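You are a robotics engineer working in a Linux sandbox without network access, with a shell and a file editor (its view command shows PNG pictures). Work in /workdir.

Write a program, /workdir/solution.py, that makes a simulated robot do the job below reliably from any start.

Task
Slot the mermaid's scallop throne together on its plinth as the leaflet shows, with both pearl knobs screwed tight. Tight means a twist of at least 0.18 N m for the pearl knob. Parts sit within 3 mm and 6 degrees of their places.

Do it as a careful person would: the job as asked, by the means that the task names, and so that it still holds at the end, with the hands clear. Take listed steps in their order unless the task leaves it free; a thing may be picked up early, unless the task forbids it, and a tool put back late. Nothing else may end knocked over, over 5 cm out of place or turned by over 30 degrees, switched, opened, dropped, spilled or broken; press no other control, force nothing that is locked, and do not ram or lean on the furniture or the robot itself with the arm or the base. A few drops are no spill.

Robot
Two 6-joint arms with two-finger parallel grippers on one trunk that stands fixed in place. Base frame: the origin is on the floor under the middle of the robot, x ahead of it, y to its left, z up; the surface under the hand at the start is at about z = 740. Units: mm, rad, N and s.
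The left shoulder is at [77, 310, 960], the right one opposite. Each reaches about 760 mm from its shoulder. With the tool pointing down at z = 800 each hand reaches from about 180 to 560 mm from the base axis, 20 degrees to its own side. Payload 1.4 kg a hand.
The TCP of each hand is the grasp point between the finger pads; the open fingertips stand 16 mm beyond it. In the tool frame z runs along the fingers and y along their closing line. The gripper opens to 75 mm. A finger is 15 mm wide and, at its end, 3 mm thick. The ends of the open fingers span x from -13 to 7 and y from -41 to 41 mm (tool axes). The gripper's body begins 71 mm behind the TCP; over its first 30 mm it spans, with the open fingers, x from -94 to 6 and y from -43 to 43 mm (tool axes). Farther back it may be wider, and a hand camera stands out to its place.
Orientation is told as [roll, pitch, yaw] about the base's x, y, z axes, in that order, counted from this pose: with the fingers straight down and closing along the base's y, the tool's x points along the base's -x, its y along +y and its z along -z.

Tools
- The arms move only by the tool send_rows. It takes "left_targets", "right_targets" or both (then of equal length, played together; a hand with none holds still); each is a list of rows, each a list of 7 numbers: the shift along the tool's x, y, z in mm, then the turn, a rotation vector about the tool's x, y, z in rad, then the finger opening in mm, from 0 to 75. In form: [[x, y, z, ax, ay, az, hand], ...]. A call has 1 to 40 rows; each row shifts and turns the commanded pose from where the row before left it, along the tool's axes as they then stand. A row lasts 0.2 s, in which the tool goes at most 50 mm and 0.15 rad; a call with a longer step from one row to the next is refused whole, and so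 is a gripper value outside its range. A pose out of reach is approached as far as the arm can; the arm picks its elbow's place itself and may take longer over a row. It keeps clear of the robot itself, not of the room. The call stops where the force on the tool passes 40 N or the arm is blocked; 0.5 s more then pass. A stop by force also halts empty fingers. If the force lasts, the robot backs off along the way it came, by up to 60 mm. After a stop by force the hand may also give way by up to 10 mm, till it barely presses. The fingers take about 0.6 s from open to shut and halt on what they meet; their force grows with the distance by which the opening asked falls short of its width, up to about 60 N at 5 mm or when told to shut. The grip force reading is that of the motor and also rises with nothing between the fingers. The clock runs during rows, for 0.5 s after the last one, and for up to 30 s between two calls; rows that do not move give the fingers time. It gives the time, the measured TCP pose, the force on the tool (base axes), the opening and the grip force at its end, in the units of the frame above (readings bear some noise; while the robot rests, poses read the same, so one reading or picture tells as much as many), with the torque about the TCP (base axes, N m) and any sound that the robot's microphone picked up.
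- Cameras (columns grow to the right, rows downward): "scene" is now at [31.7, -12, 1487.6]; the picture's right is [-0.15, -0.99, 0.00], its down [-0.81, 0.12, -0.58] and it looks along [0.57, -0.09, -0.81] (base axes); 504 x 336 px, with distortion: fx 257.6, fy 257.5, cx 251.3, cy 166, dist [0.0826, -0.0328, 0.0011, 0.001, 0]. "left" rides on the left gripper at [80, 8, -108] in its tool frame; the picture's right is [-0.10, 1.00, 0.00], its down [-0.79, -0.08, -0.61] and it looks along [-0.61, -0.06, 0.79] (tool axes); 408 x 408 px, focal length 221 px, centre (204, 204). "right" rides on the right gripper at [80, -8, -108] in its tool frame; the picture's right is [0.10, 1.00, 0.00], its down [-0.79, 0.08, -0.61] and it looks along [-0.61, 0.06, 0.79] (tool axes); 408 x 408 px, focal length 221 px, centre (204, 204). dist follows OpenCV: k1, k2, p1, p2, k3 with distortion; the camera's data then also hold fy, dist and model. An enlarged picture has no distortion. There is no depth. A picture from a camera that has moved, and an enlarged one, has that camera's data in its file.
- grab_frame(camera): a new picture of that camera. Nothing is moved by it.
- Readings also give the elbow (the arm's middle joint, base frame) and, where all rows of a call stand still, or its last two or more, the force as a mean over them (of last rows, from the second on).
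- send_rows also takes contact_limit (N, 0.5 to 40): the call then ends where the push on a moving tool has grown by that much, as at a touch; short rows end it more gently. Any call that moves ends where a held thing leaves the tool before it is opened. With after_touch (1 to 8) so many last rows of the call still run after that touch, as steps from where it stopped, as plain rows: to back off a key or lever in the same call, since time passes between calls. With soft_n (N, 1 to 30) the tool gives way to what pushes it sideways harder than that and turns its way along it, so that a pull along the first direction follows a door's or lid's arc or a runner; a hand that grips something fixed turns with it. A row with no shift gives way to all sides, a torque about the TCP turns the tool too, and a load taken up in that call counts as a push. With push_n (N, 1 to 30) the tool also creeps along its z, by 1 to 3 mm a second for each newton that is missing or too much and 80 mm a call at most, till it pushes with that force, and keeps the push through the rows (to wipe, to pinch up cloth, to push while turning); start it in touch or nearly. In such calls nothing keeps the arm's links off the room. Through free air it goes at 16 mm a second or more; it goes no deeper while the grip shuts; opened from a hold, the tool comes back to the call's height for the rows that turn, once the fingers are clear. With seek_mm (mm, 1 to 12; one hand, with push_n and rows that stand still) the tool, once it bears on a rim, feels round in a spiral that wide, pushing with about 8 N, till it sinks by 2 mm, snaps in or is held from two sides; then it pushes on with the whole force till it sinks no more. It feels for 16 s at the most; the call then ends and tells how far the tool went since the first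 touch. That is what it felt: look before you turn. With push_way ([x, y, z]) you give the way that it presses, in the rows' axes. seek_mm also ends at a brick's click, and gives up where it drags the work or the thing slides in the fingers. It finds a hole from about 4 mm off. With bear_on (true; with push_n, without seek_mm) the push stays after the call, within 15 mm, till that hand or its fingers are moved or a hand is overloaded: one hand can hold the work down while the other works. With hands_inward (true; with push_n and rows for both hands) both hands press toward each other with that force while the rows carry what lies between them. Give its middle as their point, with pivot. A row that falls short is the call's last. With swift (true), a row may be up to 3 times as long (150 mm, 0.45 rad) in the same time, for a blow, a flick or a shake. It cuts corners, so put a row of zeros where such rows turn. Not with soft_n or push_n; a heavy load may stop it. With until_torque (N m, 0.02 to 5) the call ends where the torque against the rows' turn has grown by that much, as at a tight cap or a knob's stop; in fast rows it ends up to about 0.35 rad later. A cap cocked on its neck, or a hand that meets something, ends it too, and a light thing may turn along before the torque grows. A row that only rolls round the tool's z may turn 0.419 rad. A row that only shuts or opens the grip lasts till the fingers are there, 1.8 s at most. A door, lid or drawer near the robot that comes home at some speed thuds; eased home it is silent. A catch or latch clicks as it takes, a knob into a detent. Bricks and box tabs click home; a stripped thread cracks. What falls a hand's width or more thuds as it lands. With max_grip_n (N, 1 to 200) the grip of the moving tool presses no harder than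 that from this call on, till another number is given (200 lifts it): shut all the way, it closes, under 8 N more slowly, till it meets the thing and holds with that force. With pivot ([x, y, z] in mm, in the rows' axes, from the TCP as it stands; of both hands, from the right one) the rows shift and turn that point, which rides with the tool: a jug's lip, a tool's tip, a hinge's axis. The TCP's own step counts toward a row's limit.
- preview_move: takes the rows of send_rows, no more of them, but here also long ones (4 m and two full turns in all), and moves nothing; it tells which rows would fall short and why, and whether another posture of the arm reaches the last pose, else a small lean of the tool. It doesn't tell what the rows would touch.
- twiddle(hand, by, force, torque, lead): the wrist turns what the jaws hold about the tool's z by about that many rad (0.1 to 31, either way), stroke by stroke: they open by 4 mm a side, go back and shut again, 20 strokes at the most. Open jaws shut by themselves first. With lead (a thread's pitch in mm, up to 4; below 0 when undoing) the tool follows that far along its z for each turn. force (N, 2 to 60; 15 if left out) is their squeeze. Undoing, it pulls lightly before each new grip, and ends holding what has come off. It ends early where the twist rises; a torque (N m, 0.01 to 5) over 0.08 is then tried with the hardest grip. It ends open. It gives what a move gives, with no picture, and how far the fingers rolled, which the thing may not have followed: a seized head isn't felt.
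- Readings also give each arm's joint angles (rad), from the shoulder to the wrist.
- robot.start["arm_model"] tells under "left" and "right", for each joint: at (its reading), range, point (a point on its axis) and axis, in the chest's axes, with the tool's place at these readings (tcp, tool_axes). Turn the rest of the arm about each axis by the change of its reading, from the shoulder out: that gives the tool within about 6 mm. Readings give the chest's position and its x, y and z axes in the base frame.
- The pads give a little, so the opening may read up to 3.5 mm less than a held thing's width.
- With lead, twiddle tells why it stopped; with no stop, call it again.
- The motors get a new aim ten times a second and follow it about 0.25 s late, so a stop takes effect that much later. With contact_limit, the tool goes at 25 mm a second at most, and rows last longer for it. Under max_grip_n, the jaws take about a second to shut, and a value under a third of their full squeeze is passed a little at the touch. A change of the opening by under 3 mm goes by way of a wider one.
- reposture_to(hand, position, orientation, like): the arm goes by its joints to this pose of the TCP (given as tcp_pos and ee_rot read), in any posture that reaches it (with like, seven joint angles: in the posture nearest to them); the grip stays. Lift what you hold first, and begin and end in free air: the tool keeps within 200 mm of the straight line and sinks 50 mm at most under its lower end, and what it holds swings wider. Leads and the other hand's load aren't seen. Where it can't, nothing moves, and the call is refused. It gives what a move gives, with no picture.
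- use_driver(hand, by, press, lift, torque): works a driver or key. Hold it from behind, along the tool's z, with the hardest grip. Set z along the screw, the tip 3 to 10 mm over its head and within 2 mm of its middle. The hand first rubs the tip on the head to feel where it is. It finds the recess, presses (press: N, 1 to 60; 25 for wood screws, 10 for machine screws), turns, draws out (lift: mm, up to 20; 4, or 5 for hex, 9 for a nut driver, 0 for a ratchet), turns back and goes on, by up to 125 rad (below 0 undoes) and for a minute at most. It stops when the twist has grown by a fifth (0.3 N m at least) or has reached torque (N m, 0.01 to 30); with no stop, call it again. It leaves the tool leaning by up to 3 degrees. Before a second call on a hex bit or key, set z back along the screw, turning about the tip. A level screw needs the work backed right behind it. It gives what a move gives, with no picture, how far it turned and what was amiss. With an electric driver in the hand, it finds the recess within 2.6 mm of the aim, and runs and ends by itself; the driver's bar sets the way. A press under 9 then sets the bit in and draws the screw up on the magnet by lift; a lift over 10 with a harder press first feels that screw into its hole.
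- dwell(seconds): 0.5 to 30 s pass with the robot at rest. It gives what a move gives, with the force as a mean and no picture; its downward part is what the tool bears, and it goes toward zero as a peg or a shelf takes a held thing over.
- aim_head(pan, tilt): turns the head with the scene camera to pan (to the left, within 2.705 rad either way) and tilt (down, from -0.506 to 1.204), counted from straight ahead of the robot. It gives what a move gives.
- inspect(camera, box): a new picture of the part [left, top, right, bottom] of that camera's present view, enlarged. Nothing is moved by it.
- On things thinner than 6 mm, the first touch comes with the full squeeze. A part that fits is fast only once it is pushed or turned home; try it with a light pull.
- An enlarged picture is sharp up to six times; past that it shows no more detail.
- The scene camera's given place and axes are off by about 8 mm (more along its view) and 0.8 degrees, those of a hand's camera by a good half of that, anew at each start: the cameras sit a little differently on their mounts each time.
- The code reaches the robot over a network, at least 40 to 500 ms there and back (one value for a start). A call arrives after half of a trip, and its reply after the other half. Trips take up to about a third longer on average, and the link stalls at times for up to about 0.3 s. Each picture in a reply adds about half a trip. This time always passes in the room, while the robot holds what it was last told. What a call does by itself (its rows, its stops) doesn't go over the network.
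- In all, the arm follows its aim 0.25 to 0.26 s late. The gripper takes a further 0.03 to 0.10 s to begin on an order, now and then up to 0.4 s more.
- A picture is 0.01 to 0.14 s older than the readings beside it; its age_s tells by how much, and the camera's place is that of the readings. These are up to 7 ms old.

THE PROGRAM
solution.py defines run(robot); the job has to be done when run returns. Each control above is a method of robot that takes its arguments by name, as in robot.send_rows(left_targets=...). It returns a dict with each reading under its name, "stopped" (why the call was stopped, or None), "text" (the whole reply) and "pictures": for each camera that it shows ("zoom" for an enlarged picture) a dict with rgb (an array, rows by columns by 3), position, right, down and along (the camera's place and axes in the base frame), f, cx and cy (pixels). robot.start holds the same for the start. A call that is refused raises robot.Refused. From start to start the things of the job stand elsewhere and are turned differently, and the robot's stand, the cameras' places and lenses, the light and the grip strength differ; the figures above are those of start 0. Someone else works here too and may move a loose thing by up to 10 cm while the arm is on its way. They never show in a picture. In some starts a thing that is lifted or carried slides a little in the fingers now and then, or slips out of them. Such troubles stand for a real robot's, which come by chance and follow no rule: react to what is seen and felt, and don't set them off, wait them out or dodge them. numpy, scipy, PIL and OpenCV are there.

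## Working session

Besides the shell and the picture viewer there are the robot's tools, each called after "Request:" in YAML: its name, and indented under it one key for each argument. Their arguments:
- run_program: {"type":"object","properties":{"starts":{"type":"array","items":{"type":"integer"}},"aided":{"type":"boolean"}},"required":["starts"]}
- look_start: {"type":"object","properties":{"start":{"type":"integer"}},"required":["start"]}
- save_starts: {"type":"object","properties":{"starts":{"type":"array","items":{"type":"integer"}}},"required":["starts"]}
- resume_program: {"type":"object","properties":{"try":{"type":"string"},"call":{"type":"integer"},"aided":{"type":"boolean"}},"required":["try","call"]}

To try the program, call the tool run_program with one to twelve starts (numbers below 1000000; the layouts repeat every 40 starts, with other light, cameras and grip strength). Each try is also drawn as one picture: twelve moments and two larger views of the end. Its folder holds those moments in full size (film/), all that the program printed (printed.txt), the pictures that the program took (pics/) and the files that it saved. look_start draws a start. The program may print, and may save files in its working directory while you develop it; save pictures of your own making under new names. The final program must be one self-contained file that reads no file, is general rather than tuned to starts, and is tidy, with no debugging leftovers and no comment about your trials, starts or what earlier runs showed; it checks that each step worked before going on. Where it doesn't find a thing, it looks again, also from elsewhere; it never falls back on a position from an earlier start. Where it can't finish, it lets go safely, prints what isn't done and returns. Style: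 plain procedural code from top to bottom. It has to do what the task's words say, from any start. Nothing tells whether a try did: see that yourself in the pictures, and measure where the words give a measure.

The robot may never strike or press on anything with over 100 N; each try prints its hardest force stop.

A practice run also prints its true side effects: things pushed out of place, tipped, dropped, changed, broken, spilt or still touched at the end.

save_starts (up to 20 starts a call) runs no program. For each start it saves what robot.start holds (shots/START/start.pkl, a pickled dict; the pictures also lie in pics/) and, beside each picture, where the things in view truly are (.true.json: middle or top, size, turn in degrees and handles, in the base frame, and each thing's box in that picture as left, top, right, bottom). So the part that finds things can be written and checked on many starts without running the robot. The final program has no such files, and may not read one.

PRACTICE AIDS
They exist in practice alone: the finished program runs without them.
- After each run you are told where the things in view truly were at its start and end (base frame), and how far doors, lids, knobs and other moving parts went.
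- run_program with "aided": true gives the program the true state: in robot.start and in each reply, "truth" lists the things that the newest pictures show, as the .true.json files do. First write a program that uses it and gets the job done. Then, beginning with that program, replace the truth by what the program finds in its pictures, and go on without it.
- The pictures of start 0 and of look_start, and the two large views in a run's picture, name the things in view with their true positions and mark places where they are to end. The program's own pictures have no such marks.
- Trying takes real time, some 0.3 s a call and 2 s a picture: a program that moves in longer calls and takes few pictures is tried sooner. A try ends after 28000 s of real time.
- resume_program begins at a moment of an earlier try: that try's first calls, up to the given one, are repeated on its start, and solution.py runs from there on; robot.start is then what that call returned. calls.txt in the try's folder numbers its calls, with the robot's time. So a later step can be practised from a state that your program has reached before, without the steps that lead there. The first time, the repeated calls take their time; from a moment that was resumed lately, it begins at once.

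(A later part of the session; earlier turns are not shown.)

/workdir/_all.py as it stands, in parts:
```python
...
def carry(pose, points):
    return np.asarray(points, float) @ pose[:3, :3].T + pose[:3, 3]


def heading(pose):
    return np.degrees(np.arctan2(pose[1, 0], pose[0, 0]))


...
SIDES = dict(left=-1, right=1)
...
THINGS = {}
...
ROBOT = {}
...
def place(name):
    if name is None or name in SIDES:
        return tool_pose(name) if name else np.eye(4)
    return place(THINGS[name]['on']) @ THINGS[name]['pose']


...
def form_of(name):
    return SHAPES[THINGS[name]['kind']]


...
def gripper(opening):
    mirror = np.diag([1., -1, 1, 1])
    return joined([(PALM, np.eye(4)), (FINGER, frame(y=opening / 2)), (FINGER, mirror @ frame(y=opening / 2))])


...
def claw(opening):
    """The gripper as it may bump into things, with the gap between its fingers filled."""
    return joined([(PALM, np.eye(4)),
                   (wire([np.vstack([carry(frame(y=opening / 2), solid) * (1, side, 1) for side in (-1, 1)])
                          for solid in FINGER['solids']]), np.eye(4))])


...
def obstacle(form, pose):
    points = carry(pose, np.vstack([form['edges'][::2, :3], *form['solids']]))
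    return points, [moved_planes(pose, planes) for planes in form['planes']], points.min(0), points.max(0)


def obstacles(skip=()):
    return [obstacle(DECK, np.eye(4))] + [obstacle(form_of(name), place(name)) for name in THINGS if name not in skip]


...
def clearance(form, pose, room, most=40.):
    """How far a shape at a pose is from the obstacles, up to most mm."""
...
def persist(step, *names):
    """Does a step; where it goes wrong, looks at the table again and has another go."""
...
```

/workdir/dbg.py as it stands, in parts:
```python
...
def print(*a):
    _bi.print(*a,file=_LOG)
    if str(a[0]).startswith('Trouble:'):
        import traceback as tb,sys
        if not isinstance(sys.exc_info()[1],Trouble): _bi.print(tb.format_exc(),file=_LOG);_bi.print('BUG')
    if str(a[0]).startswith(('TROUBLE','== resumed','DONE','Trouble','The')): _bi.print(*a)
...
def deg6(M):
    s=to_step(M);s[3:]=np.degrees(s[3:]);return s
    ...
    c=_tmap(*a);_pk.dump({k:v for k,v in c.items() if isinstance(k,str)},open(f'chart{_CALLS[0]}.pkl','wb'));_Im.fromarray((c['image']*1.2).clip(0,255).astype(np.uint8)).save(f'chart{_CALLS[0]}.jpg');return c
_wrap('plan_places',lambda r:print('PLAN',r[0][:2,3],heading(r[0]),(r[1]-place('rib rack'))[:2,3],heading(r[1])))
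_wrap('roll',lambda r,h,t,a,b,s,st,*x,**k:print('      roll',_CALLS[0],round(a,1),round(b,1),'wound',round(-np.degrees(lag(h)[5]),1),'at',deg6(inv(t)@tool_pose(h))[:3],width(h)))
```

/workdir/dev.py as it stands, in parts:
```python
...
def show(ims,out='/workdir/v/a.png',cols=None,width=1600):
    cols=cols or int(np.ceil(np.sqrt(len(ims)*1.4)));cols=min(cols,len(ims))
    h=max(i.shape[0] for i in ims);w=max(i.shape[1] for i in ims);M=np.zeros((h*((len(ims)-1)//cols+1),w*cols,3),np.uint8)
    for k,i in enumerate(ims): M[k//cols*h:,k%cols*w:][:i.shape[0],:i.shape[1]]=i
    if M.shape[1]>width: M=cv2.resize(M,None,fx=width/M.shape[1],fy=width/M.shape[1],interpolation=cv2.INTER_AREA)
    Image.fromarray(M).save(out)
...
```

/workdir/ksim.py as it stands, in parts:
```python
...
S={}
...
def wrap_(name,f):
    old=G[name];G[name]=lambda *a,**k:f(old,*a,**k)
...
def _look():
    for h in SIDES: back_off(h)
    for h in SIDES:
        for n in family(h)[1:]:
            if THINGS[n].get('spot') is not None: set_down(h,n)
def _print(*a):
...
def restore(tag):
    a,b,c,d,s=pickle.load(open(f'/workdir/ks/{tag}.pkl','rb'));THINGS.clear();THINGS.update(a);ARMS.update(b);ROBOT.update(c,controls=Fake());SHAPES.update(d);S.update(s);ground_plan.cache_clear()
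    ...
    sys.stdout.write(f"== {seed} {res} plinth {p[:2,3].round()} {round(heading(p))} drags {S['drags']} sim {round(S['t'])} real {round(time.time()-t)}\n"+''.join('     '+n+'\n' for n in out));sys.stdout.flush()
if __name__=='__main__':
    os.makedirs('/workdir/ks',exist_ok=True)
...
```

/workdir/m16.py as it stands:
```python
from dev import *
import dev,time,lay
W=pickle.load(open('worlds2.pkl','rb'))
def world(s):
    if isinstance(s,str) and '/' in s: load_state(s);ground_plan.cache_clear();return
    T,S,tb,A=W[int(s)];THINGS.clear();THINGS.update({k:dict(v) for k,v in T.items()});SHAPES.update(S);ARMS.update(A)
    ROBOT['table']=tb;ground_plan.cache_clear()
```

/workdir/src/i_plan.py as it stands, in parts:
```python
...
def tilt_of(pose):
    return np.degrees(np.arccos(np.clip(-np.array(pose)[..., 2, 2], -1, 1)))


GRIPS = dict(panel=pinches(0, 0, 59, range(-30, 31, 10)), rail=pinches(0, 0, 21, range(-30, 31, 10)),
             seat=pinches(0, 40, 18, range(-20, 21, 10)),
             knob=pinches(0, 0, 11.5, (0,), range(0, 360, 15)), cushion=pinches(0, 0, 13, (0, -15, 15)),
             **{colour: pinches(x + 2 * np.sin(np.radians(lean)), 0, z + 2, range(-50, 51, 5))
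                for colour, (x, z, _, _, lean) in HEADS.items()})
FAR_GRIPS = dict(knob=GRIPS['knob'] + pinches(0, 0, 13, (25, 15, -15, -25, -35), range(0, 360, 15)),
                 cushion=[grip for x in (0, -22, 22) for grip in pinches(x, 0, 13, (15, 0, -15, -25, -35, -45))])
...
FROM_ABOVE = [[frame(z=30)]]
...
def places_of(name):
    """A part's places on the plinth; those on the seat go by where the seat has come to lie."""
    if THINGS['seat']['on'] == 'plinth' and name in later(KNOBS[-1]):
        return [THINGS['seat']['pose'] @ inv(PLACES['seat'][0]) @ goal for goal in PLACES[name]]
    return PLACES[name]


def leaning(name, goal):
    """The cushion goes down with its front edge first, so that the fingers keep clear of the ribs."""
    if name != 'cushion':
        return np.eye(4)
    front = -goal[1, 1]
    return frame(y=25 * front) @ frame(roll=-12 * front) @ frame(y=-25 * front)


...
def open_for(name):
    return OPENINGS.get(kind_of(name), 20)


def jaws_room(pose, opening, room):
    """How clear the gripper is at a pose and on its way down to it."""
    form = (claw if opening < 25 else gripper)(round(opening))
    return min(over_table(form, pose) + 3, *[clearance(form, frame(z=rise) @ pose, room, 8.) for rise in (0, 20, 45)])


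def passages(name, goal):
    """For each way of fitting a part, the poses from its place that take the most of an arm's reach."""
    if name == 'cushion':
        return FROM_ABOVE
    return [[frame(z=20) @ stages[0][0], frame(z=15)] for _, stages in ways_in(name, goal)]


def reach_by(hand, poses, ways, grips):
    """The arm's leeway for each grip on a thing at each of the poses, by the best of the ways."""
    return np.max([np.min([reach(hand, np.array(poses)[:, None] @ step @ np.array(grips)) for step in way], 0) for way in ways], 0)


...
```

```bash
cd /workdir; cp -r src src_037; cat k1.txt k2.txt | cut -c1-160; for s in 46 48 57 40; do echo; echo $s; grep "PLACED\|Trouble\|dragged\|PLAN" runs/037_start$s/log.txt | cut -c1-110; done
```

```text
== 0 OK plinth [408.   0.] -76 drags 3 sim 1002 real 139
     [0] Trouble: (pushed knob 2 to [388.  51.]) 
     [22] Trouble: (pushed cushion to [ 493. -184.]) 
== 2 FAILED at 9 fit ('knob 2',) plinth [426. -61.] -3 drags 6 sim 555 real 72
     [0] Trouble: (pushed knob 2 to [397.   2.]) 
     [9] Trouble: no hand can fit the knob 2 
== 4 OK plinth [385. -11.] -77 drags 4 sim 1019 real 115
     [0] Trouble: (pushed knob 1 to [349. -23.]) 
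     [6] merit seat 7 right 10
== 6 OK plinth [ 349. -104.] -83 drags 4 sim 1037 real 284
     [0] Trouble: (pushed knob 2 to [362. 130.]) 
== 10 OK plinth [294.  -2.] -55 drags 1 sim 928 real 189
     [0] Trouble: (pushed knob 1 to [343.  53.]) 
== 12 OK plinth [388.  14.] -72 drags 3 sim 967 real 125
     [0] Trouble: (pushed knob 1 to [364.  34.]) 
== 14 OK plinth [392. -37.] -73 drags 3 sim 1009 real 129
     [0] Trouble: (pushed knob 2 to [413.  36.]) 
     [0] Trouble: (pushed knob 2 to [487.  -1.]) 
     [22] near right hand 0.4 ['orange 1']
== 16 OK plinth [332. -23.] -71 drags 1 sim 908 real 92
     [7] Trouble: (pushed knob 1 to [284. 149.]) 
== 18 OK plinth [ 326. -144.] -86 drags 4 sim 1019 real 140
== 20 OK plinth [293.  40.] -99 drags 1 sim 966 real 157
     [0] Trouble: (pushed knob 2 to [243.  55.]) 
     [22] Trouble: (pushed cushion to [463.  75.]) 
== 22 OK plinth [ 347. -124.] -92 drags 4 sim 1018 real 108
     [1] Trouble: (pushed cushion to [548.  -0.]) 
     [19] merit yellow 1 2 left 40
== 24 OK plinth [361. -19.] -73 drags 3 sim 1017 real 152
     [0] Trouble: (pushed knob 1 to [351.  -5.]) 
     [0] Trouble: (pushed knob 2 to [363.  89.]) 
== 26 FAILED at 4 fit ('rail 1',) plinth [286.  13.] -54 drags 5 sim 252 real 112
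     [0] Trouble: (pushed knob 2 to [299. 137.]) 
     [4] Trouble: no hand can fit the rail 1 
== 28 OK plinth [371.   9.] -69 drags 5 sim 1033 real 97
== 30 FAILED at 21 fit ('pink 1',) plinth [ 422. -188.] -89 drags 10 sim 1083 real 160
     [0] Trouble: (pushed knob 1 to [520. -36.]) 
     [4] near right limb 0.4 ['wall']
     [18] merit orange 2 5 right 15
     [21] Trouble: no hand can fit the pink 1 
== 32 OK plinth [318.  10.] -101 drags 2 sim 953 real 121
     [0] Trouble: (pushed knob 1 to [269.  17.]) 
== 34 OK plinth [374.  -8.] -74 drags 3 sim 1003 real 165
     [0] Trouble: (pushed knob 1 to [355. 199.]) 
     [7] Trouble: (pushed knob 1 to [ 307. -186.]) 
== 36 OK plinth [342.  26.] -66 drags 4 sim 1003 real 126
     [0] Trouble: (pushed knob 1 to [353. 180.]) 
     [0] Trouble: (pushed knob 2 to [314.  20.]) 
== 38 RACK [ 6. 30.] plinth [374. -41.] -79 drags 7 sim 1075 real 107
     [0] Trouble: (pushed knob 1 to [ 317. -148.]) 
     [20] merit yellow 2 5 left 10
== 1 OK plinth [373.  -4.] -76 drags 3 sim 995 real 168
     [0] Trouble: (pushed knob 1 to [399. 103.]) 
     [9] Trouble: (pushed knob 2 to [ 291. -220.]) 
== 3 OK plinth [295.   0.] -35 drags 6 sim 1079 real 124
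     [0] Trouble: (pushed knob 2 to [296. -85.]) 
== 5 OK plinth [374. -49.] -85 drags 3 sim 1024 real 153
     [0] Trouble: (pushed knob 2 to [431.  37.]) 
     [17] merit orange 1 6 left 40
== 7 OK plinth [358.  -3.] -62 drags 3 sim 1021 real 292
     [0] Trouble: (pushed cushion to [505.  54.]) 
== 9 FAILED at 22 fit ('cushion',) plinth [395.   6.] -68 drags 5 sim 986 real 107
     [22] Trouble: (pushed cushion to [547.   5.]) 
     [22] Trouble: no hand can fit the cushion 
== 11 OK plinth [362.   3.] -62 drags 4 sim 974 real 97
     [7] Trouble: (pushed knob 1 to [ 354. -197.]) 
== 13 OK plinth [394.  -3.] -74 drags 5 sim 1094 real 111
     [0] Trouble: (pushed cushion to [358.  97.]) 
== 15 OK plinth [386. -58.] -78 drags 5 sim 1029 real 79
== 19 OK plinth [387. -12.] -74 drags 3 sim 1020 real 146
     [0] Trouble: (pushed cushion to [552.   1.]) 
     [7] Trouble: (pushed knob 1 to [ 381. -206.]) 
== 21 OK plinth [ 351. -102.] -94 drags 6 sim 1071 real 137
== 23 FAILED at 7 fit ('knob 1',) plinth [391. -27.] -50 drags 3 sim 337 real 58
     [7] Trouble: no hand can fit the knob 1 
== 25 OK plinth [314. -32.] -77 drags 1 sim 924 real 138
     [0] Trouble: (pushed knob 1 to [285.  82.]) 
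     [9] Trouble: (pushed knob 2 to [ 519. -393.]) 
== 27 OK plinth [378. -45.] -79 drags 3 sim 1005 real 86
     [9] Trouble: (pushed knob 2 to [ 288. -396.]) 
== 29 OK plinth [ 288. -146.] -81 drags 5 sim 1042 real 113
     [0] Trouble: (pushed knob 2 to [ 287. -162.]) 
== 31 OK plinth [312.   3.] -57 drags 1 sim 891 real 127
     [0] Trouble: (pushed knob 2 to [234.   5.]) 
== 33 FAILED at 22 fit ('cushion',) plinth [348.  50.] -106 drags 1 sim 859 real 87
     [7] Trouble: (pushed knob 1 to [227. 246.]) 
     [22] Trouble: no hand can fit the cushion 
== 35 FAILED at 9 fit ('knob 2',) plinth [433. -63.] -9 drags 6 sim 543 real 62
     [9] Trouble: no hand can fit the knob 2 
== 37 OK plinth [339. -89.] -81 drags 5 sim 1060 real 109
== 39 OK plinth [390.  17.] -73 drags 5 sim 1067 real 145
     [0] Trouble: (pushed knob 2 to [412.  53.]) 
     [22] near right limb -4.5 ['wall']
     [22] near right limb -4.7 ['wall']

46
PLAN [ 326. -108.] -80.0 [-105.  -30.] -122.84229346500695
Trouble: the knob 1 is not where it was
PLAN [ 326. -108.] -80.0 [-105.  -30.] -122.87828310615859
   dragged [234s #85] [346.8 153.7] -120 o7
   dragged [263s #101] [ 324.3 -111.6] -84 o8
PLACED [312s #131] panel 1 [ 0.1  0.  -0.2] [0.2 0.1 0.1] 
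PLACED [362s #161] panel 2 [-0.1  0.   0. ] [ 0.2  0.3 -0. ] 
PLACED [424s #196] rail 1 [-0.6 -0.5  0. ] [-0.2  0.5 -0.1] 
PLACED [494s #232] rail 2 [-0.6 -0.8  0.1] [0.2 0.4 0.4] 
PLACED [538s #262] seat [0.5 0.2 0.2] [ 0.2 -0.2  0.4] 
PLACED [1020s #543] seat [ 0.7  1.1 -0.1] [ 0.1 -0.1  0. ] 
PLACED [1072s #573] purple 1 [0.8 0.5 0.4] [-0.7  2.1 -0.2] 
PLACED [1129s #605] purple 2 [0.5 0.  0.7] [2.  2.4 1.4] 
PLACED [1183s #636] orange 1 [-0.6 -0.5  0.8] [-0.6  3.7  0.9] 
PLACED [1240s #667] orange 2 [ 0.5 -0.1  0.1] [-0.3  2.3 -0.1] 
PLACED [1292s #699] yellow 1 [0.6 0.5 0.2] [ 0.   2.2 -0.6] 
PLACED [1349s #730] yellow 2 [0.2 0.1 0.2] [ 0.2  2.3 -0.7] 
   dragged [1380s #745] [454.2 181.6] -107 o77
PLACED [1436s #778] pink 1 [0.8 0.6 0.5] [ 0.5 -0.4 -1.8] 
PLACED [1484s #804] cushion [-0.9 -0.1  0.2] [ 0.1 -0.1 -0.1] 

48
PLAN [ 350. -180.] -90.0 [-75.   0.] -140.87238409909452
   dragged [126s #47] [433.9  78.2] -138 o3
   dragged [159s #62] [ 373.1 -169.1] -71 o4
   dragged [187s #77] [ 341.6 -182.8] -86 o5
PLACED [263s #122] panel 1 [-0.1  0.1 -0. ] [-0.1  0.2 -0.3] 
PLACED [314s #152] panel 2 [ 0.3 -0.1 -0.1] [-0.1 -0.1 -0.5] 
PLACED [380s #188] rail 1 [-0.2 -0.5 -0. ] [ 0.2  0.4 -0.3] 
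PLACED [438s #221] rail 2 [-0.2 -0.1 -0.1] [ 0.5  0.2 -0.3] 
PLACED [483s #251] seat [ 0.9  0.6 -0.2] [-0.1  0.  -0.2] 
PLACED [979s #546] seat [ 0.9  0.8 -0.3] [-0.2  0.2 -0. ] 
PLACED [1032s #577] purple 1 [ 0.4 -0.1  0.8] [ 0.2  2.9 -0.1] 
PLACED [1093s #609] purple 2 [ 0.7 -0.6  0.6] [-0.5  2.2 -0.1] 
PLACED [1148s #641] orange 1 [0.3 0.1 0.4] [ 0.   2.7 -0.1] 
PLACED [1209s #672] orange 2 [-0.1  0.2  0.7] [0.4 2.9 0.2] 
PLACED [1292s #727] yellow 1 [0.3 0.3 0.2] [-0.2  2.6 -0.2] 
PLACED [1353s #758] yellow 2 [-0.2 -0.4 -0.3] [ 0.   2.7 -0.6] 
   dragged [1385s #774] [469.6  73.2] -98 o78
   dragged [1412s #789] [477.9  67. ] -94 o80
PLACED [1481s #830] pink 1 [-2.  -2.7  0.4] [1.  1.6 0.2] 
Trouble: the pink 1 is not quite in its place
PLACED [1583s #889] pink 1 [0.6 0.2 0.5] [ 2.  -0.1  0.5] 
PLACED [1624s #913] cushion [-0.3  0.3  0.5] [ 0.  -0.3  0.2] 

57
PLAN [326. -12.] -59.99999999999999 [0. 0.] -99.73635265175132
   dragged [151s #61] [315.2 -27.5] -77 o3
   dragged [179s #75] [335.6 -11.8] -66 o4
PLACED [227s #104] panel 1 [-1.  -0.3 -0.1] [-0.4  0.4 -0.1] 
PLACED [280s #133] panel 2 [ 0.3 -0.3 -0.5] [ 0.1 -0.1 -0.1] 
PLACED [338s #168] rail 1 [ 0.1  0.3 -0.5] [-0.6 -0.5 -0.5] 
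PLACED [382s #199] rail 2 [ 0.   0.5 -0.5] [-1.1  0.2 -0.1] 
PLACED [466s #258] seat [-1.   0.5  0.3] [ 0.2 -0.2  0.1] 
Trouble: the knob 1 is not where it was
PLACED [971s #538] seat [-0.7  1.2 -0.1] [ 0.  -0.1  0. ] 
PLACED [1020s #568] purple 1 [0.8 0.2 0.2] [ 0.1  2.1 -0.2] 
PLACED [1077s #599] purple 2 [0.3 0.3 0.8] [1.3 2.8 1. ] 
PLACED [1123s #629] orange 1 [0.8 0.  0.2] [-0.1  2.4 -0.2] 
PLACED [1179s #658] orange 2 [-0.3  0.3  0.6] [-0.2  2.9  0.1] 
PLACED [1223s #688] yellow 1 [0.6 0.1 0.4] [-0.   2.8  0.4] 
PLACED [1277s #718] yellow 2 [-0.1  1.   1.1] [0.  2.7 0.7] 
PLACED [1335s #748] pink 1 [0.3 0.3 1. ] [ 0.1 -0.4  0.7] 
PLACED [1372s #772] cushion [-1.4  0.5  0.6] [ 0.  -0.3 -0.3] 
PLACED [1386s #785] cushion [1.3 1.9 0.5] [-0.  -0.2  0. ] 
PLACED [1402s #800] cushion [-0.7  2.7  0.5] [ 0.  -0.1  0.8] 
PLACED [1419s #818] cushion [-4.8  1.6  0.5] [-0.  -0.1  1.2] 
PLACED [1437s #837] cushion [-4.  -0.   0.7] [-0.  -0.1 -1. ] 
PLACED [1452s #852] cushion [ 2.8 -0.4  0.6] [-0.  -0.2  0.1] 
Trouble: the cushion is not quite in its place
PLACED [1488s #875] cushion [1.2 1.7 0.1] [-0.1  0.1 -0.4] 
PLACED [1503s #890] cushion [ 1.9 -2.1  0.1] [-0.  0.  0.] 
PLACED [1518s #904] cushion [-0.6  1.   0.5] [-0.  -0.2 -0.2] 

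40
PLAN [386. -12.] -80.0 [-90.  45.] -99.5551489103851
   dragged [134s #47] [459.5 209.4] -105 o3
   dragged [169s #63] [386.   -6.6] -81 o4
PLACED [261s #111] panel 1 [-0.2  0.2  0.1] [ 0.2 -0.  -0. ] 
PLACED [318s #142] panel 2 [-0.   0.1 -0.4] [ 0.2 -0.2 -0.2] 
PLACED [385s #176] rail 1 [ 0.3 -0.3  0. ] [-0.2  0.1 -0.1] 
PLACED [459s #212] rail 2 [-0.4 -0.  -0.2] [-0.   0.2 -0.7] 
PLACED [550s #269] seat [0.9 0.8 0.2] [-0.1 -0.1 -0.1] 
PLACED [1096s #553] seat [ 0.7  1.1 -0.1] [0.1 0.1 0.1] 
PLACED [1151s #586] purple 1 [ 0.6 -0.1  0.5] [0.4 2.2 0. ] 
PLACED [1211s #616] purple 2 [0.4 0.2 0.7] [1.1 2.7 0.7] 
PLACED [1259s #646] orange 1 [ 0.7 -0.2  0.2] [0.2 2.3 0.1] 
PLACED [1318s #675] orange 2 [0.3 0.1 0.1] [ 0.1  2.6 -0.4] 
PLACED [1364s #705] yellow 1 [0.5 0.1 0.4] [-0.1  2.5  0.1] 
PLACED [1481s #776] yellow 2 [0.2 0.1 0.3] [-0.1  2.7 -0.4] 
   dragged [1514s #791] [527.6 196.2] -125 o84
   dragged [1543s #806] [531.2 184.8] -117 o86
PLACED [1620s #849] pink 1 [-0.4 -0.2 -0. ] [ 0.6 -0.   1.5] 
PLACED [1692s #889] cushion [0.8 1.  0. ] [ 0.  -0.1  0.1] 
```

View /workdir/runs/037_start48/film.png

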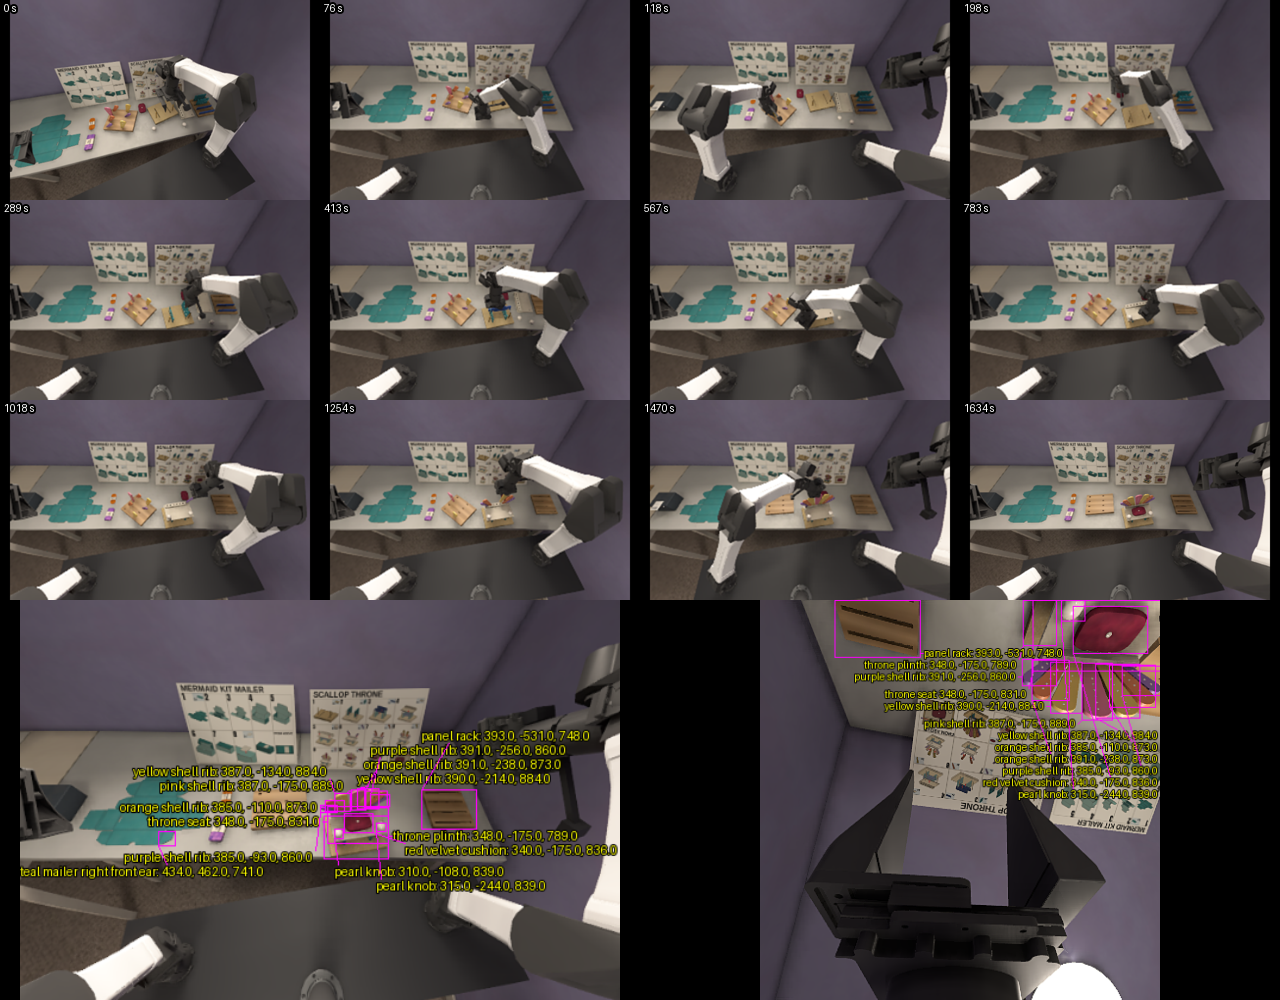

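```bash
cd /workdir && cat > kv.py <<'EOF'
from ksim import *
def plan_img(extra=(),text=''):
    im=np.full((560,1000,3),255,np.uint8);P=lambda p:(np.c_[480-np.array(p)[:,1],700-np.array(p)[:,0]]*.95).astype(np.int32)
    tb=ROBOT['table'];ys,xs=np.mgrid[:560,:1000];X=700-ys/.95;Y=480-xs/.95
    im[(X[...,None]*tb[:,0]+Y[...,None]*tb[:,1]+tb[:,2]).max(-1)>0]=215
    for n in THINGS:
        for s in form_of(n)['solids'][:2]:
            cv2.polylines(im,[cv2.convexHull(P(carry(place(n),s)))],True,(0,0,0) if THINGS[n]['on'] is None else (200,0,200))
        if THINGS[n]['on'] is None: cv2.putText(im,n,tuple(P([place(n)[:3,3]])[0].tolist()),0,.4,(0,100,0))
    for n,pose in extra: cv2.polylines(im,[cv2.convexHull(P(carry(pose,np.vstack(form_of(n)['solids']))))],True,(255,0,0))
    cv2.putText(im,text,(3,14),0,.5,(0,0,255));return im
def verbose():
    wrap_('plan_places',lambda old:(lambda r:(print('PLAN',r[0][:2,3],heading(r[0]),r[1][:2,3],heading(r[1])),r)[1])(old()))
    def d(old,n,p,*a):
        e=p(6)[-1];s=place(n);old(n,p,*a);print('DRAG',n,s[:2,3],round(heading(s)),'to',e[:2,3],round(heading(e)),'got',place(n)[:2,3],round(heading(place(n))))
    wrap_('drag',d)
    wrap_('set_down',lambda old,h,n:(old(h,n),print('SET',h,n,place(n)[:2,3],round(heading(place(n))))))
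if __name__=='__main__':
    ims=[]
    for a in sys.argv[1:]:
        restore(a);ims.append(plan_img(text=a))
    show(ims,cols=2,width=2000)
EOF
python3 kv.py 2_0 2_9 26_0 26_4 23_7 33_22 9_22 30_21; cat > t27.py <<'EOF'
from kv import *
verbose()
for s in sys.argv[1:]:
    restore(s+'_0');print(s);persist(arrange);print(S['notes'])
EOF
(python3 t27.py 2 26 > a1.txt & python3 t27.py 35 > a2.txt; wait); cat a1.txt a2.txt | head -60
```

```text
2
PLAN [ 398. -120.] -90.0 [483.29 113.32] -123.45591976709595
SET right knob 1 [ 340. -320.] 0
PLAN [ 398. -120.] -90.0 [483.29 113.32] -123.45591976709595
SET right knob 2 [ 320. -420.] -67
DRAG rib rack [588.29 128.32] -99 to [477.69 107.72] -128 got [480.82 115.94] -132
DRAG rib rack [480.82 115.94] -132 to [480.16 105.32] -119 got [474.14 108.68] -119
DRAG rib rack [474.14 108.68] -119 to [489.31 109.95] -124 got [492.2  110.79] -123
DRAG plinth [ 526.08 -188.68] -95 to [ 398. -120.] -90 got [ 402.02 -124.23] -92
['[0] Trouble: (pushed knob 2 to [397.   2.]) ']
26
PLAN [290.  12.] -50.0 [362.34 302.19] -87.81405069880147
PLAN [290.  12.] -50.0 [362.34 302.19] -87.81405069880147
SET right knob 2 [ 400. -400.] 26
DRAG rib rack [377.34 272.19] -100 to [356.74 307.79] -83 got [351.94 299.62] -78
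DRAG rib rack [351.94 299.62] -78 to [367.14 310.19] -93 got [375.34 309.24] -96
DRAG rib rack [375.34 309.24] -96 to [354.34 303.14] -85 got [349.41 303.33] -81
DRAG plinth [327.65 -34.8 ] -114 to [273.55 -12.5 ] -72 got [285.79 -11.18] -71
DRAG plinth [285.79 -11.18] -71 to [290.  12.] -50 got [286.24  13.1 ] -54
['[0] Trouble: (pushed knob 2 to [299. 137.]) ']
35
DRAG plate rack [ 498.69 -485.2 ] -105 to [ 457.09 -485.2 ] -105 got [ 453.32 -487.45] -107
PLAN [ 398. -132.] -90.0 [476.   139.82] -127.57420120031945
SET right knob 1 [ 340. -320.] 30
SET right knob 2 [ 320. -440.] -60
DRAG rib rack [596.   139.82] -104 to [470.4  139.82] -132 got [463.41 148.39] -136
DRAG rib rack [463.41 148.39] -136 to [482.99 131.82] -124 got [490.11 130.13] -124
DRAG rib rack [490.11 130.13] -124 to [468.87 141.51] -128 got [475.67 137.9 ] -124
DRAG plinth [ 524.33 -170.91] -101 to [ 398. -132.] -90 got [ 405.8  -127.32] -87
[]
```

View /workdir/v/a.png

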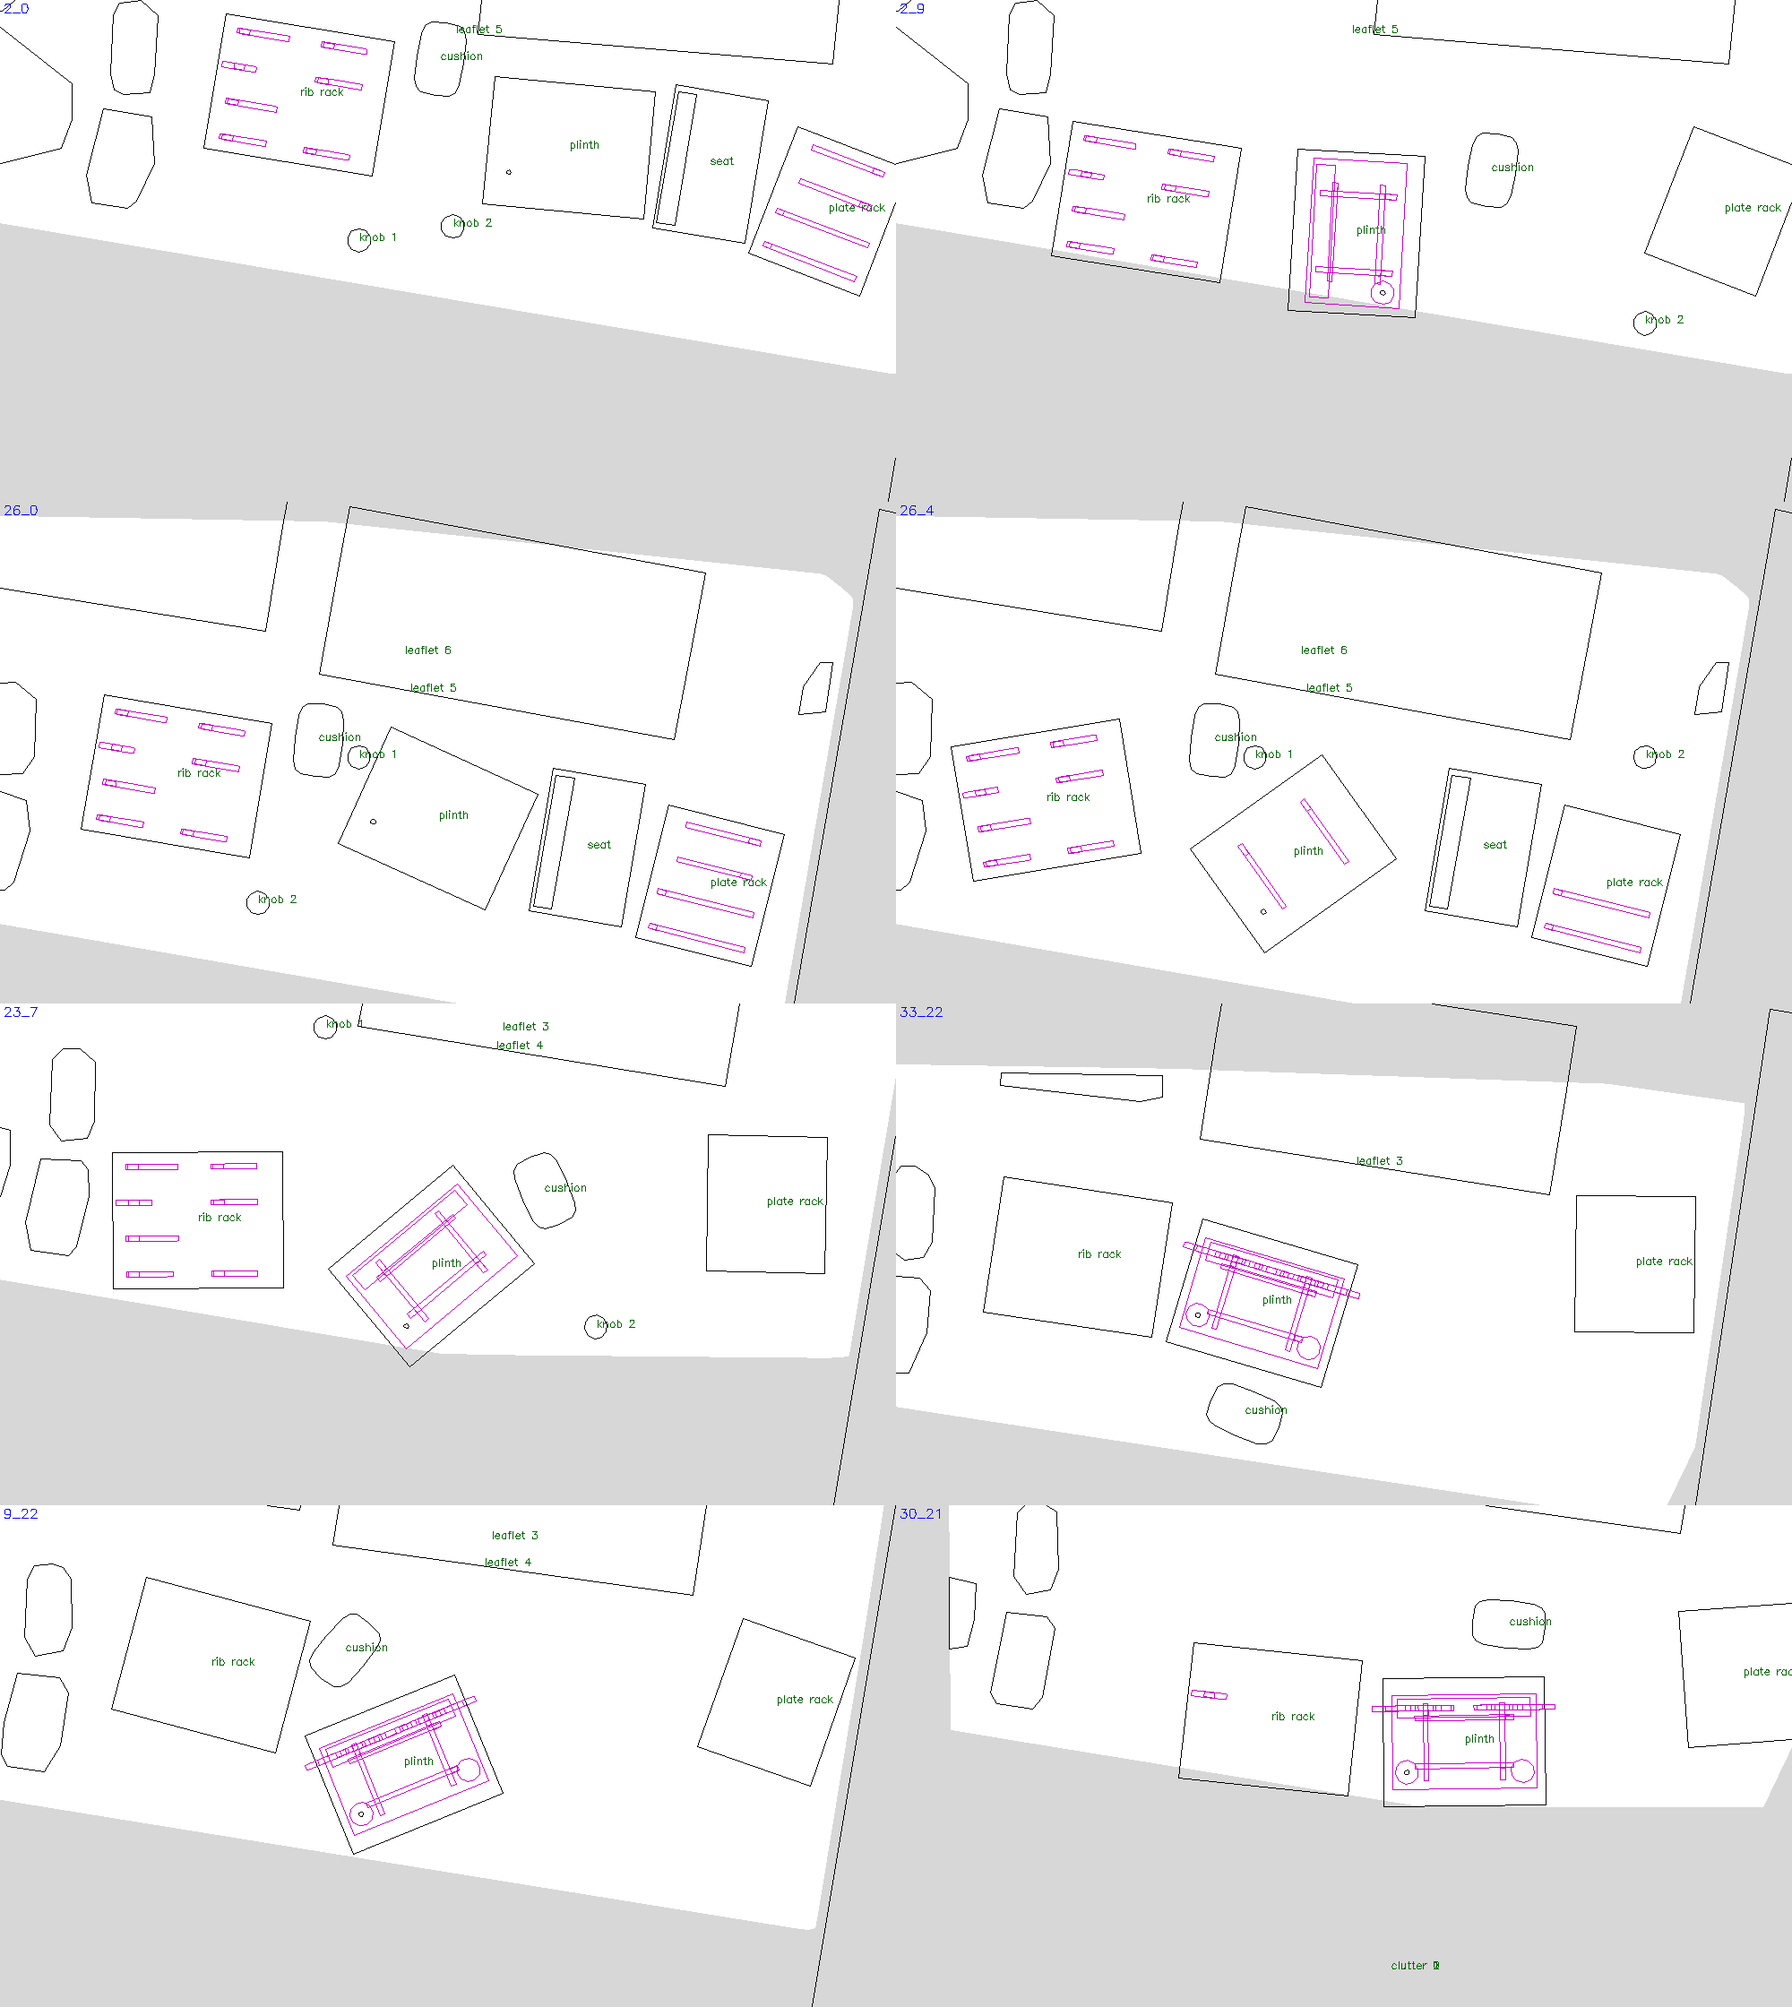

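```bash
cd /workdir && grep -l "left the tool" runs/*/log.txt; grep -h "slipped" runs/*/log.txt | sort | uniq -c | head; grep -n "STEP 23" -A48 runs/037_start57/log.txt | grep -v "spot\|FAIL" | cut -c1-170; sed -n '/^77[3-9] /,/^819 /p' runs/037_start57/calls.txt | cut -c1-160 | head -50
```

```text
runs/036_start46/log.txt
      1   FAIL bring the knob 1 has slipped out of the fingers -
      1 Trouble: the knob 1 has slipped out of the fingers
809:STEP 23 centre_cushion
810-    travel [1375s #773] left [-0.2  0.6  0.8 -0.3  0.7 -0.1]
812-    sight left True 0.11 share [83] sd [0.1 0.1 0.1 0.1 0.  0. ] err [ 0.8 -7.3 -5.5] [-0.4 -0.5  0.6] 
813-    remeasure cushion True share [95 96]  [-0.1  0.   0.1  0.1  0.2  0.1] o88
814-   at grip [1379s #778] [ 1.2  0.6 -0.5  0.3  0.   0.1]
816-    sight left True 0.12 share [78] sd [0.1 0.1 0.1 0.1 0.  0. ] err [ 2.1 -7.  -5.7] [-0.5 -0.6  0.8] 
817-    remeasure cushion True share [94 96]  [ 1.3  1.9  0.5 -0.  -0.2  0. ] o89
818-PLACED [1386s #785] cushion [1.3 1.9 0.5] [-0.  -0.2  0. ] 
819-    travel [1388s #786] left [-0.5 -0.2 -0.4  0.5  0.3 -0.1]
821-    sight left True 0.11 share [81] sd [0.1 0.1 0.1 0.1 0.  0. ] err [ 0.5 -8.1 -5.7] [-0.5 -0.7  0.5] 
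822-    remeasure cushion True share [96 93]  [-0.   0.   0.1 -0.1 -0.   0. ] o90
823-   at grip [1393s #791] [-1.   0.6 -1.1 -0.  -0.3  0.1]
825-    sight left True 0.1 share [70] sd [0.1 0.1 0.1 0.1 0.  0. ] err [ 1.2 -8.  -6.1] [-0.6 -1.   0.5] 
826-    remeasure cushion True share [93 94]  [-0.7  2.7  0.5  0.  -0.1  0.8] o91
827-PLACED [1402s #800] cushion [-0.7  2.7  0.5] [ 0.  -0.1  0.8] 
828-    travel [1404s #801] left [ 0.5 -0.6 -1.   0.2  0.2  0.1]
830-    sight left True 0.12 share [76] sd [0.1 0.1 0.1 0.1 0.  0. ] err [-0.1 -8.  -5.1] [-0.4 -0.9  0.5] 
831-    remeasure cushion True share [95 90]  [-0.   0.   0.1 -0.1 -0.1  0.1] o92
832-   at grip [1410s #809] [-1.7  0.4 -1.5 -0.3 -0.4  0. ]
834-    sight left True 0.09 share [66] sd [0.1 0.1 0.1 0.1 0.  0. ] err [ 2.8 -6.9 -6.8] [-0.3 -1.1  0.8] 
835-    remeasure cushion True share [90 92]  [-4.8  1.6  0.5 -0.  -0.1  1.2] o93
836-PLACED [1419s #818] cushion [-4.8  1.6  0.5] [-0.  -0.1  1.2] 
837-    travel [1422s #819] left [ 0.6 -1.1  2.   0.2  0.5  0.2]
839-    sight left True 0.11 share [76] sd [0.1 0.1 0.1 0.1 0.  0. ] err [ 0.3 -7.7 -5.9] [-0.2 -0.7  0.6] 
840-    remeasure cushion True share [94 94]  [-0.   0.1  0.1  0.2  0.   0.2] o94
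841-   at grip [1429s #828] [-2.2  0.8 -0.6 -0.3 -0.5  0.2]
843-    sight left True 0.1 share [63] sd [0.1 0.1 0.1 0.1 0.  0. ] err [ 2.8 -6.5 -6.2] [-0.3 -0.9  0.8] 
844-    remeasure cushion True share [94 95]  [-4.  -0.   0.7 -0.  -0.1 -1. ] o95
845-PLACED [1437s #837] cushion [-4.  -0.   0.7] [-0.  -0.1 -1. ] 
846-    travel [1440s #838] left [ 0.1 -0.3  1.3  0.5  0.5  0.3]
848-    sight left True 0.11 share [76] sd [0.1 0.1 0.1 0.1 0.  0. ] err [ 0.2 -7.5 -5.8] [-0.3 -0.8  0.6] 
849-    remeasure cushion True share [94 97]  [-0.   0.   0.  -0.   0.   0.1] o96
850-   at grip [1445s #844] [-1.   0.6 -0.9 -0.1  0.   0. ]
852-    sight left True 0.11 share [69] sd [0.1 0.1 0.1 0.1 0.  0. ] err [ 2.3 -6.9 -5.9] [-0.5 -0.8  0.8] 
853-    remeasure cushion True share [93 96]  [ 2.8 -0.4  0.6 -0.  -0.2  0.1] o97
854-PLACED [1452s #852] cushion [ 2.8 -0.4  0.6] [-0.  -0.2  0.1] 
855-Trouble: the cushion is not quite in its place
856-LOOK [1452s #852]
857-== state trouble852 [1452s #852] real 2715
773 1374.7 s send_rows
774 1374.7 s inspect
775 1375.2 s inspect
776 1377.0 s send_rows
777 1377.8 s send_rows
778 1378.8 s send_rows
779 1381.1 s send_rows
780 1381.8 s send_rows
781 1382.6 s send_rows
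782 1383.6 s send_rows
783 1385.8 s send_rows
784 1385.8 s inspect
785 1386.3 s inspect
786 1388.4 s send_rows
787 1388.5 s inspect
788 1389.0 s inspect
789 1390.7 s send_rows
790 1391.5 s send_rows
791 1392.7 s send_rows
792 1394.8 s send_rows
793 1395.6 s send_rows
794 1396.4 s send_rows
795 1397.3 s send_rows
796 1398.1 s send_rows
797 1399.3 s send_rows
798 1401.5 s send_rows
799 1401.5 s inspect
800 1402.1 s inspect
801 1404.3 s send_rows
802 1404.4 s inspect
803 1404.8 s inspect
804 1406.4 s send_rows
805 1407.2 s send_rows
806 1408.2 s send_rows
807 1409.0 s send_rows
808 1409.8 s send_rows
809 1410.5 s send_rows
810 1412.3 s send_rows
811 1413.1 s send_rows
812 1414.1 s send_rows
813 1415.0 s send_rows
814 1415.8 s send_rows
815 1416.9 s send_rows
816 1419.1 s send_rows
817 1419.2 s inspect
818 1419.7 s inspect
819 1421.9 s send_rows
```

```bash
cd /workdir && cat > t28.py <<'EOF'
import re,glob,numpy as np
np.set_printoptions(precision=1,suppress=True,linewidth=200)
# big in-hand changes = slides
for f in sorted(glob.glob('runs/03[3-7]*/log.txt')):
    out=[]
    for l in open(f):
        m=re.match(r'\s+in_hand (\w+ ?\d?) \[([^\]]*)\] \[([^\]]*)\]',l)
        if m:
            v=np.array(m[3].split(),float)
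            if np.abs(v[:3]).max()>2.5 or np.abs(v[3:]).max()>3: out.append(f'{m[1]}{v}')
    print(f[5:16],len(out),' '.join(out)[:230])
EOF
python3 t28.py
```

```text
033_start42 3 rail 1[-0.9  0.3  4.1  0.1  0.2 -0.2] rail 1[ 0.7 -0.2 -3.3 -0.2 -0.5 -0.1] rail 2[-0.6  0.4  3.   0.3  0.5 -0.1]
033_start43 1 cushion[ 4.1 -0.3 -5.9  0.   2.1  0.1]
033_start46 0 
033_start50 2 panel 2[ 0.7 -0.1  3.3  0.3 -0.8 -0.1] cushion[ 5.3 -0.1 -4.1 -0.   2.  -0. ]
034_start48 0 
034_start49 1 cushion[ 2.  -0.2 -5.5 -0.   2.4 -0. ]
034_start56 1 cushion[ 2.1  0.1 -3.8 -0.2  1.7  0.5]
034_start59 2 seat[ 0.5 -0.1  6.6 -0.  -1.3 -0.1] cushion[-0.1 -0.2 -6.2  0.1  6.7  0. ]
035_start42 0 
035_start48 0 
035_start56 0 
035_start59 2 panel 1[ 0.6 -0.2  4.3  0.1  0.1  0.1] rail 2[ 1.   0.   2.9  0.1 -0.2  0. ]
036_start42 0 
036_start46 0 
036_start48 0 
036_start57 0 
037_start40 0 
037_start46 2 pink 1[-3.2  0.  -3.1 -0.4 -0.1 -0.4] pink 1[ 3.   0.1  3.6 -0.1  0.1 -0.1]
037_start48 1 yellow 2[ 4.7 -0.2 -3.6 -0.3 -1.4 -0.1]
037_start57 0 
```

```bash
cd /workdir && cat > t29.py <<'EOF'
from kv import *
def table(name,grips):
    room=obstacles([name]);st=place(name);print(name,deg6(st))
    print(' tilt',np.array([tilt_of(g) for g in grips]).round())
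    print(' room',np.array([jaws_room(st@g,open_for(name),room) for g in grips]).round())
    for h in SIDES: print(' ',h[0],'near',reach_by(h,[st],FROM_ABOVE,grips)[0].round())
    for h in SIDES:
        for goal in places_of(name): print(' ',h[0],'far ',reach_by(h,[place('plinth')@goal@leaning(name,goal)],passages(name,goal),grips)[0].round())
    for g in grips[:0]: print([(n,round(clearance(gripper(open_for(name)),st@g,[obstacle(form_of(n),place(n))]))) for n in THINGS if n!=name and clearance(gripper(open_for(name)),st@g,[obstacle(form_of(n),place(n))])<5],clearance(gripper(open_for(name)),st@g,room[:1]))
if __name__=='__main__':
    restore('26_4');table('rail 1',GRIPS['rail'])
    st=place('rail 1')
    for g in GRIPS['rail']: print([(n,round(clearance(claw(20),st@g,[obstacle(form_of(n),place(n))]))) for n in THINGS if n!='rail 1' and clearance(claw(20),st@g,[obstacle(form_of(n),place(n))])<5],round(clearance(claw(20),st@g,obstacles()[:1])),end=';')
    print()
    restore('33_22');table('cushion',FAR_GRIPS['cushion'][:12]);st=place('cushion')
    for g in FAR_GRIPS['cushion'][:6]: print([(n,round(clearance(gripper(75),st@g,[obstacle(form_of(n),place(n))]))) for n in THINGS if n!='cushion' and clearance(gripper(75),st@g,[obstacle(form_of(n),place(n))])<5],round(clearance(gripper(75),st@g,obstacles()[:1])),end=';')
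EOF
python3 t29.py | head -50
```

```text
rail 1 [ 187.58 -338.76  748.     -0.     -0.   -104.28]
 tilt [30. 30. 20. 20. 10. 10.  0.  0. 10. 10. 20. 20. 30. 30.]
 room [-22. -34. -24. -28. -24. -25. -29. -22. -28. -20. -44. -20. -79. -22.]
  l near [ -36. -191.  -75. -153. -114. -114. -153.  -75. -190.  -65. -226.  -65. -259.  -67.]
  r near [ 6. 16. 33. 31. 30. 30. 31. 32. 35. 37. 41. 45. 50. 54.]
  l far  [  94. -123.  118. -119.   91. -116.   62. -112.   33. -108.    1. -105.  -44. -102.]
  l far  [-122.   93. -119.  117. -115.   92. -112.   63. -108.   34. -104.    2. -102.  -41.]
  r far  [-2. 81. 11. 75. 22. 67. 31. 57. 39. 45. 47. 30. 54. 12.]
  r far  [81. -2. 75. 10. 66. 21. 56. 31. 44. 39. 30. 47. 12. 54.]
[('plate rack', 2)] -22;[('plate rack', 2), ('wall', -34)] -30;[('plate rack', 3)] -24;[('plate rack', 3), ('wall', -20)] -28;[('plate rack', 4)] -24;[('plate rack', 4), ('wall', 0)] -25;[] -29;[] -22;[('plate rack', 4), ('wall', -5)] -28;[('plate rack', 4)] -20;[('plate rack', 3), ('wall', -44)] -27;[('plate rack', 3)] -20;[('plate rack', 2), ('wall', -79)] -27;[('plate rack', 2)] -22;
cushion [ 217.97   70.23  740.     -0.     -0.   -112.31]
 tilt [15. 15.  0.  0. 15. 15. 25. 25. 35. 35. 45. 45.]
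 room [-32. -11. -32. -18. -29. -27. -24. -31. -19. -31. -14. -30.]
  l near [ 91.  31.  98.  13.  81.  -7.  71. -21.  64. -35.  60. -51.]
  r near [-119.   17. -121.   74. -122.  124. -123.  120. -124.   96. -123.   75.]
  l far  [ 69.  37.  90.  22. 104.   4.  96. -11.  88. -27.  79. -46.]
  l far  [ 36.  64.  21.  85.   3. 101. -11.  97. -27.  89. -46.  81.]
  r far  [ -74.  -29.  -85.   34.  -98.   90. -106.  121. -114.  128. -123.  106.]
  r far  [ -30.  -78.   33.  -89.   89. -101.  121. -110.  128. -118.  105. -123.]
[] -28;[] -11;[] -32;[('seat', 4)] -18;[] -29;[] -27;
```

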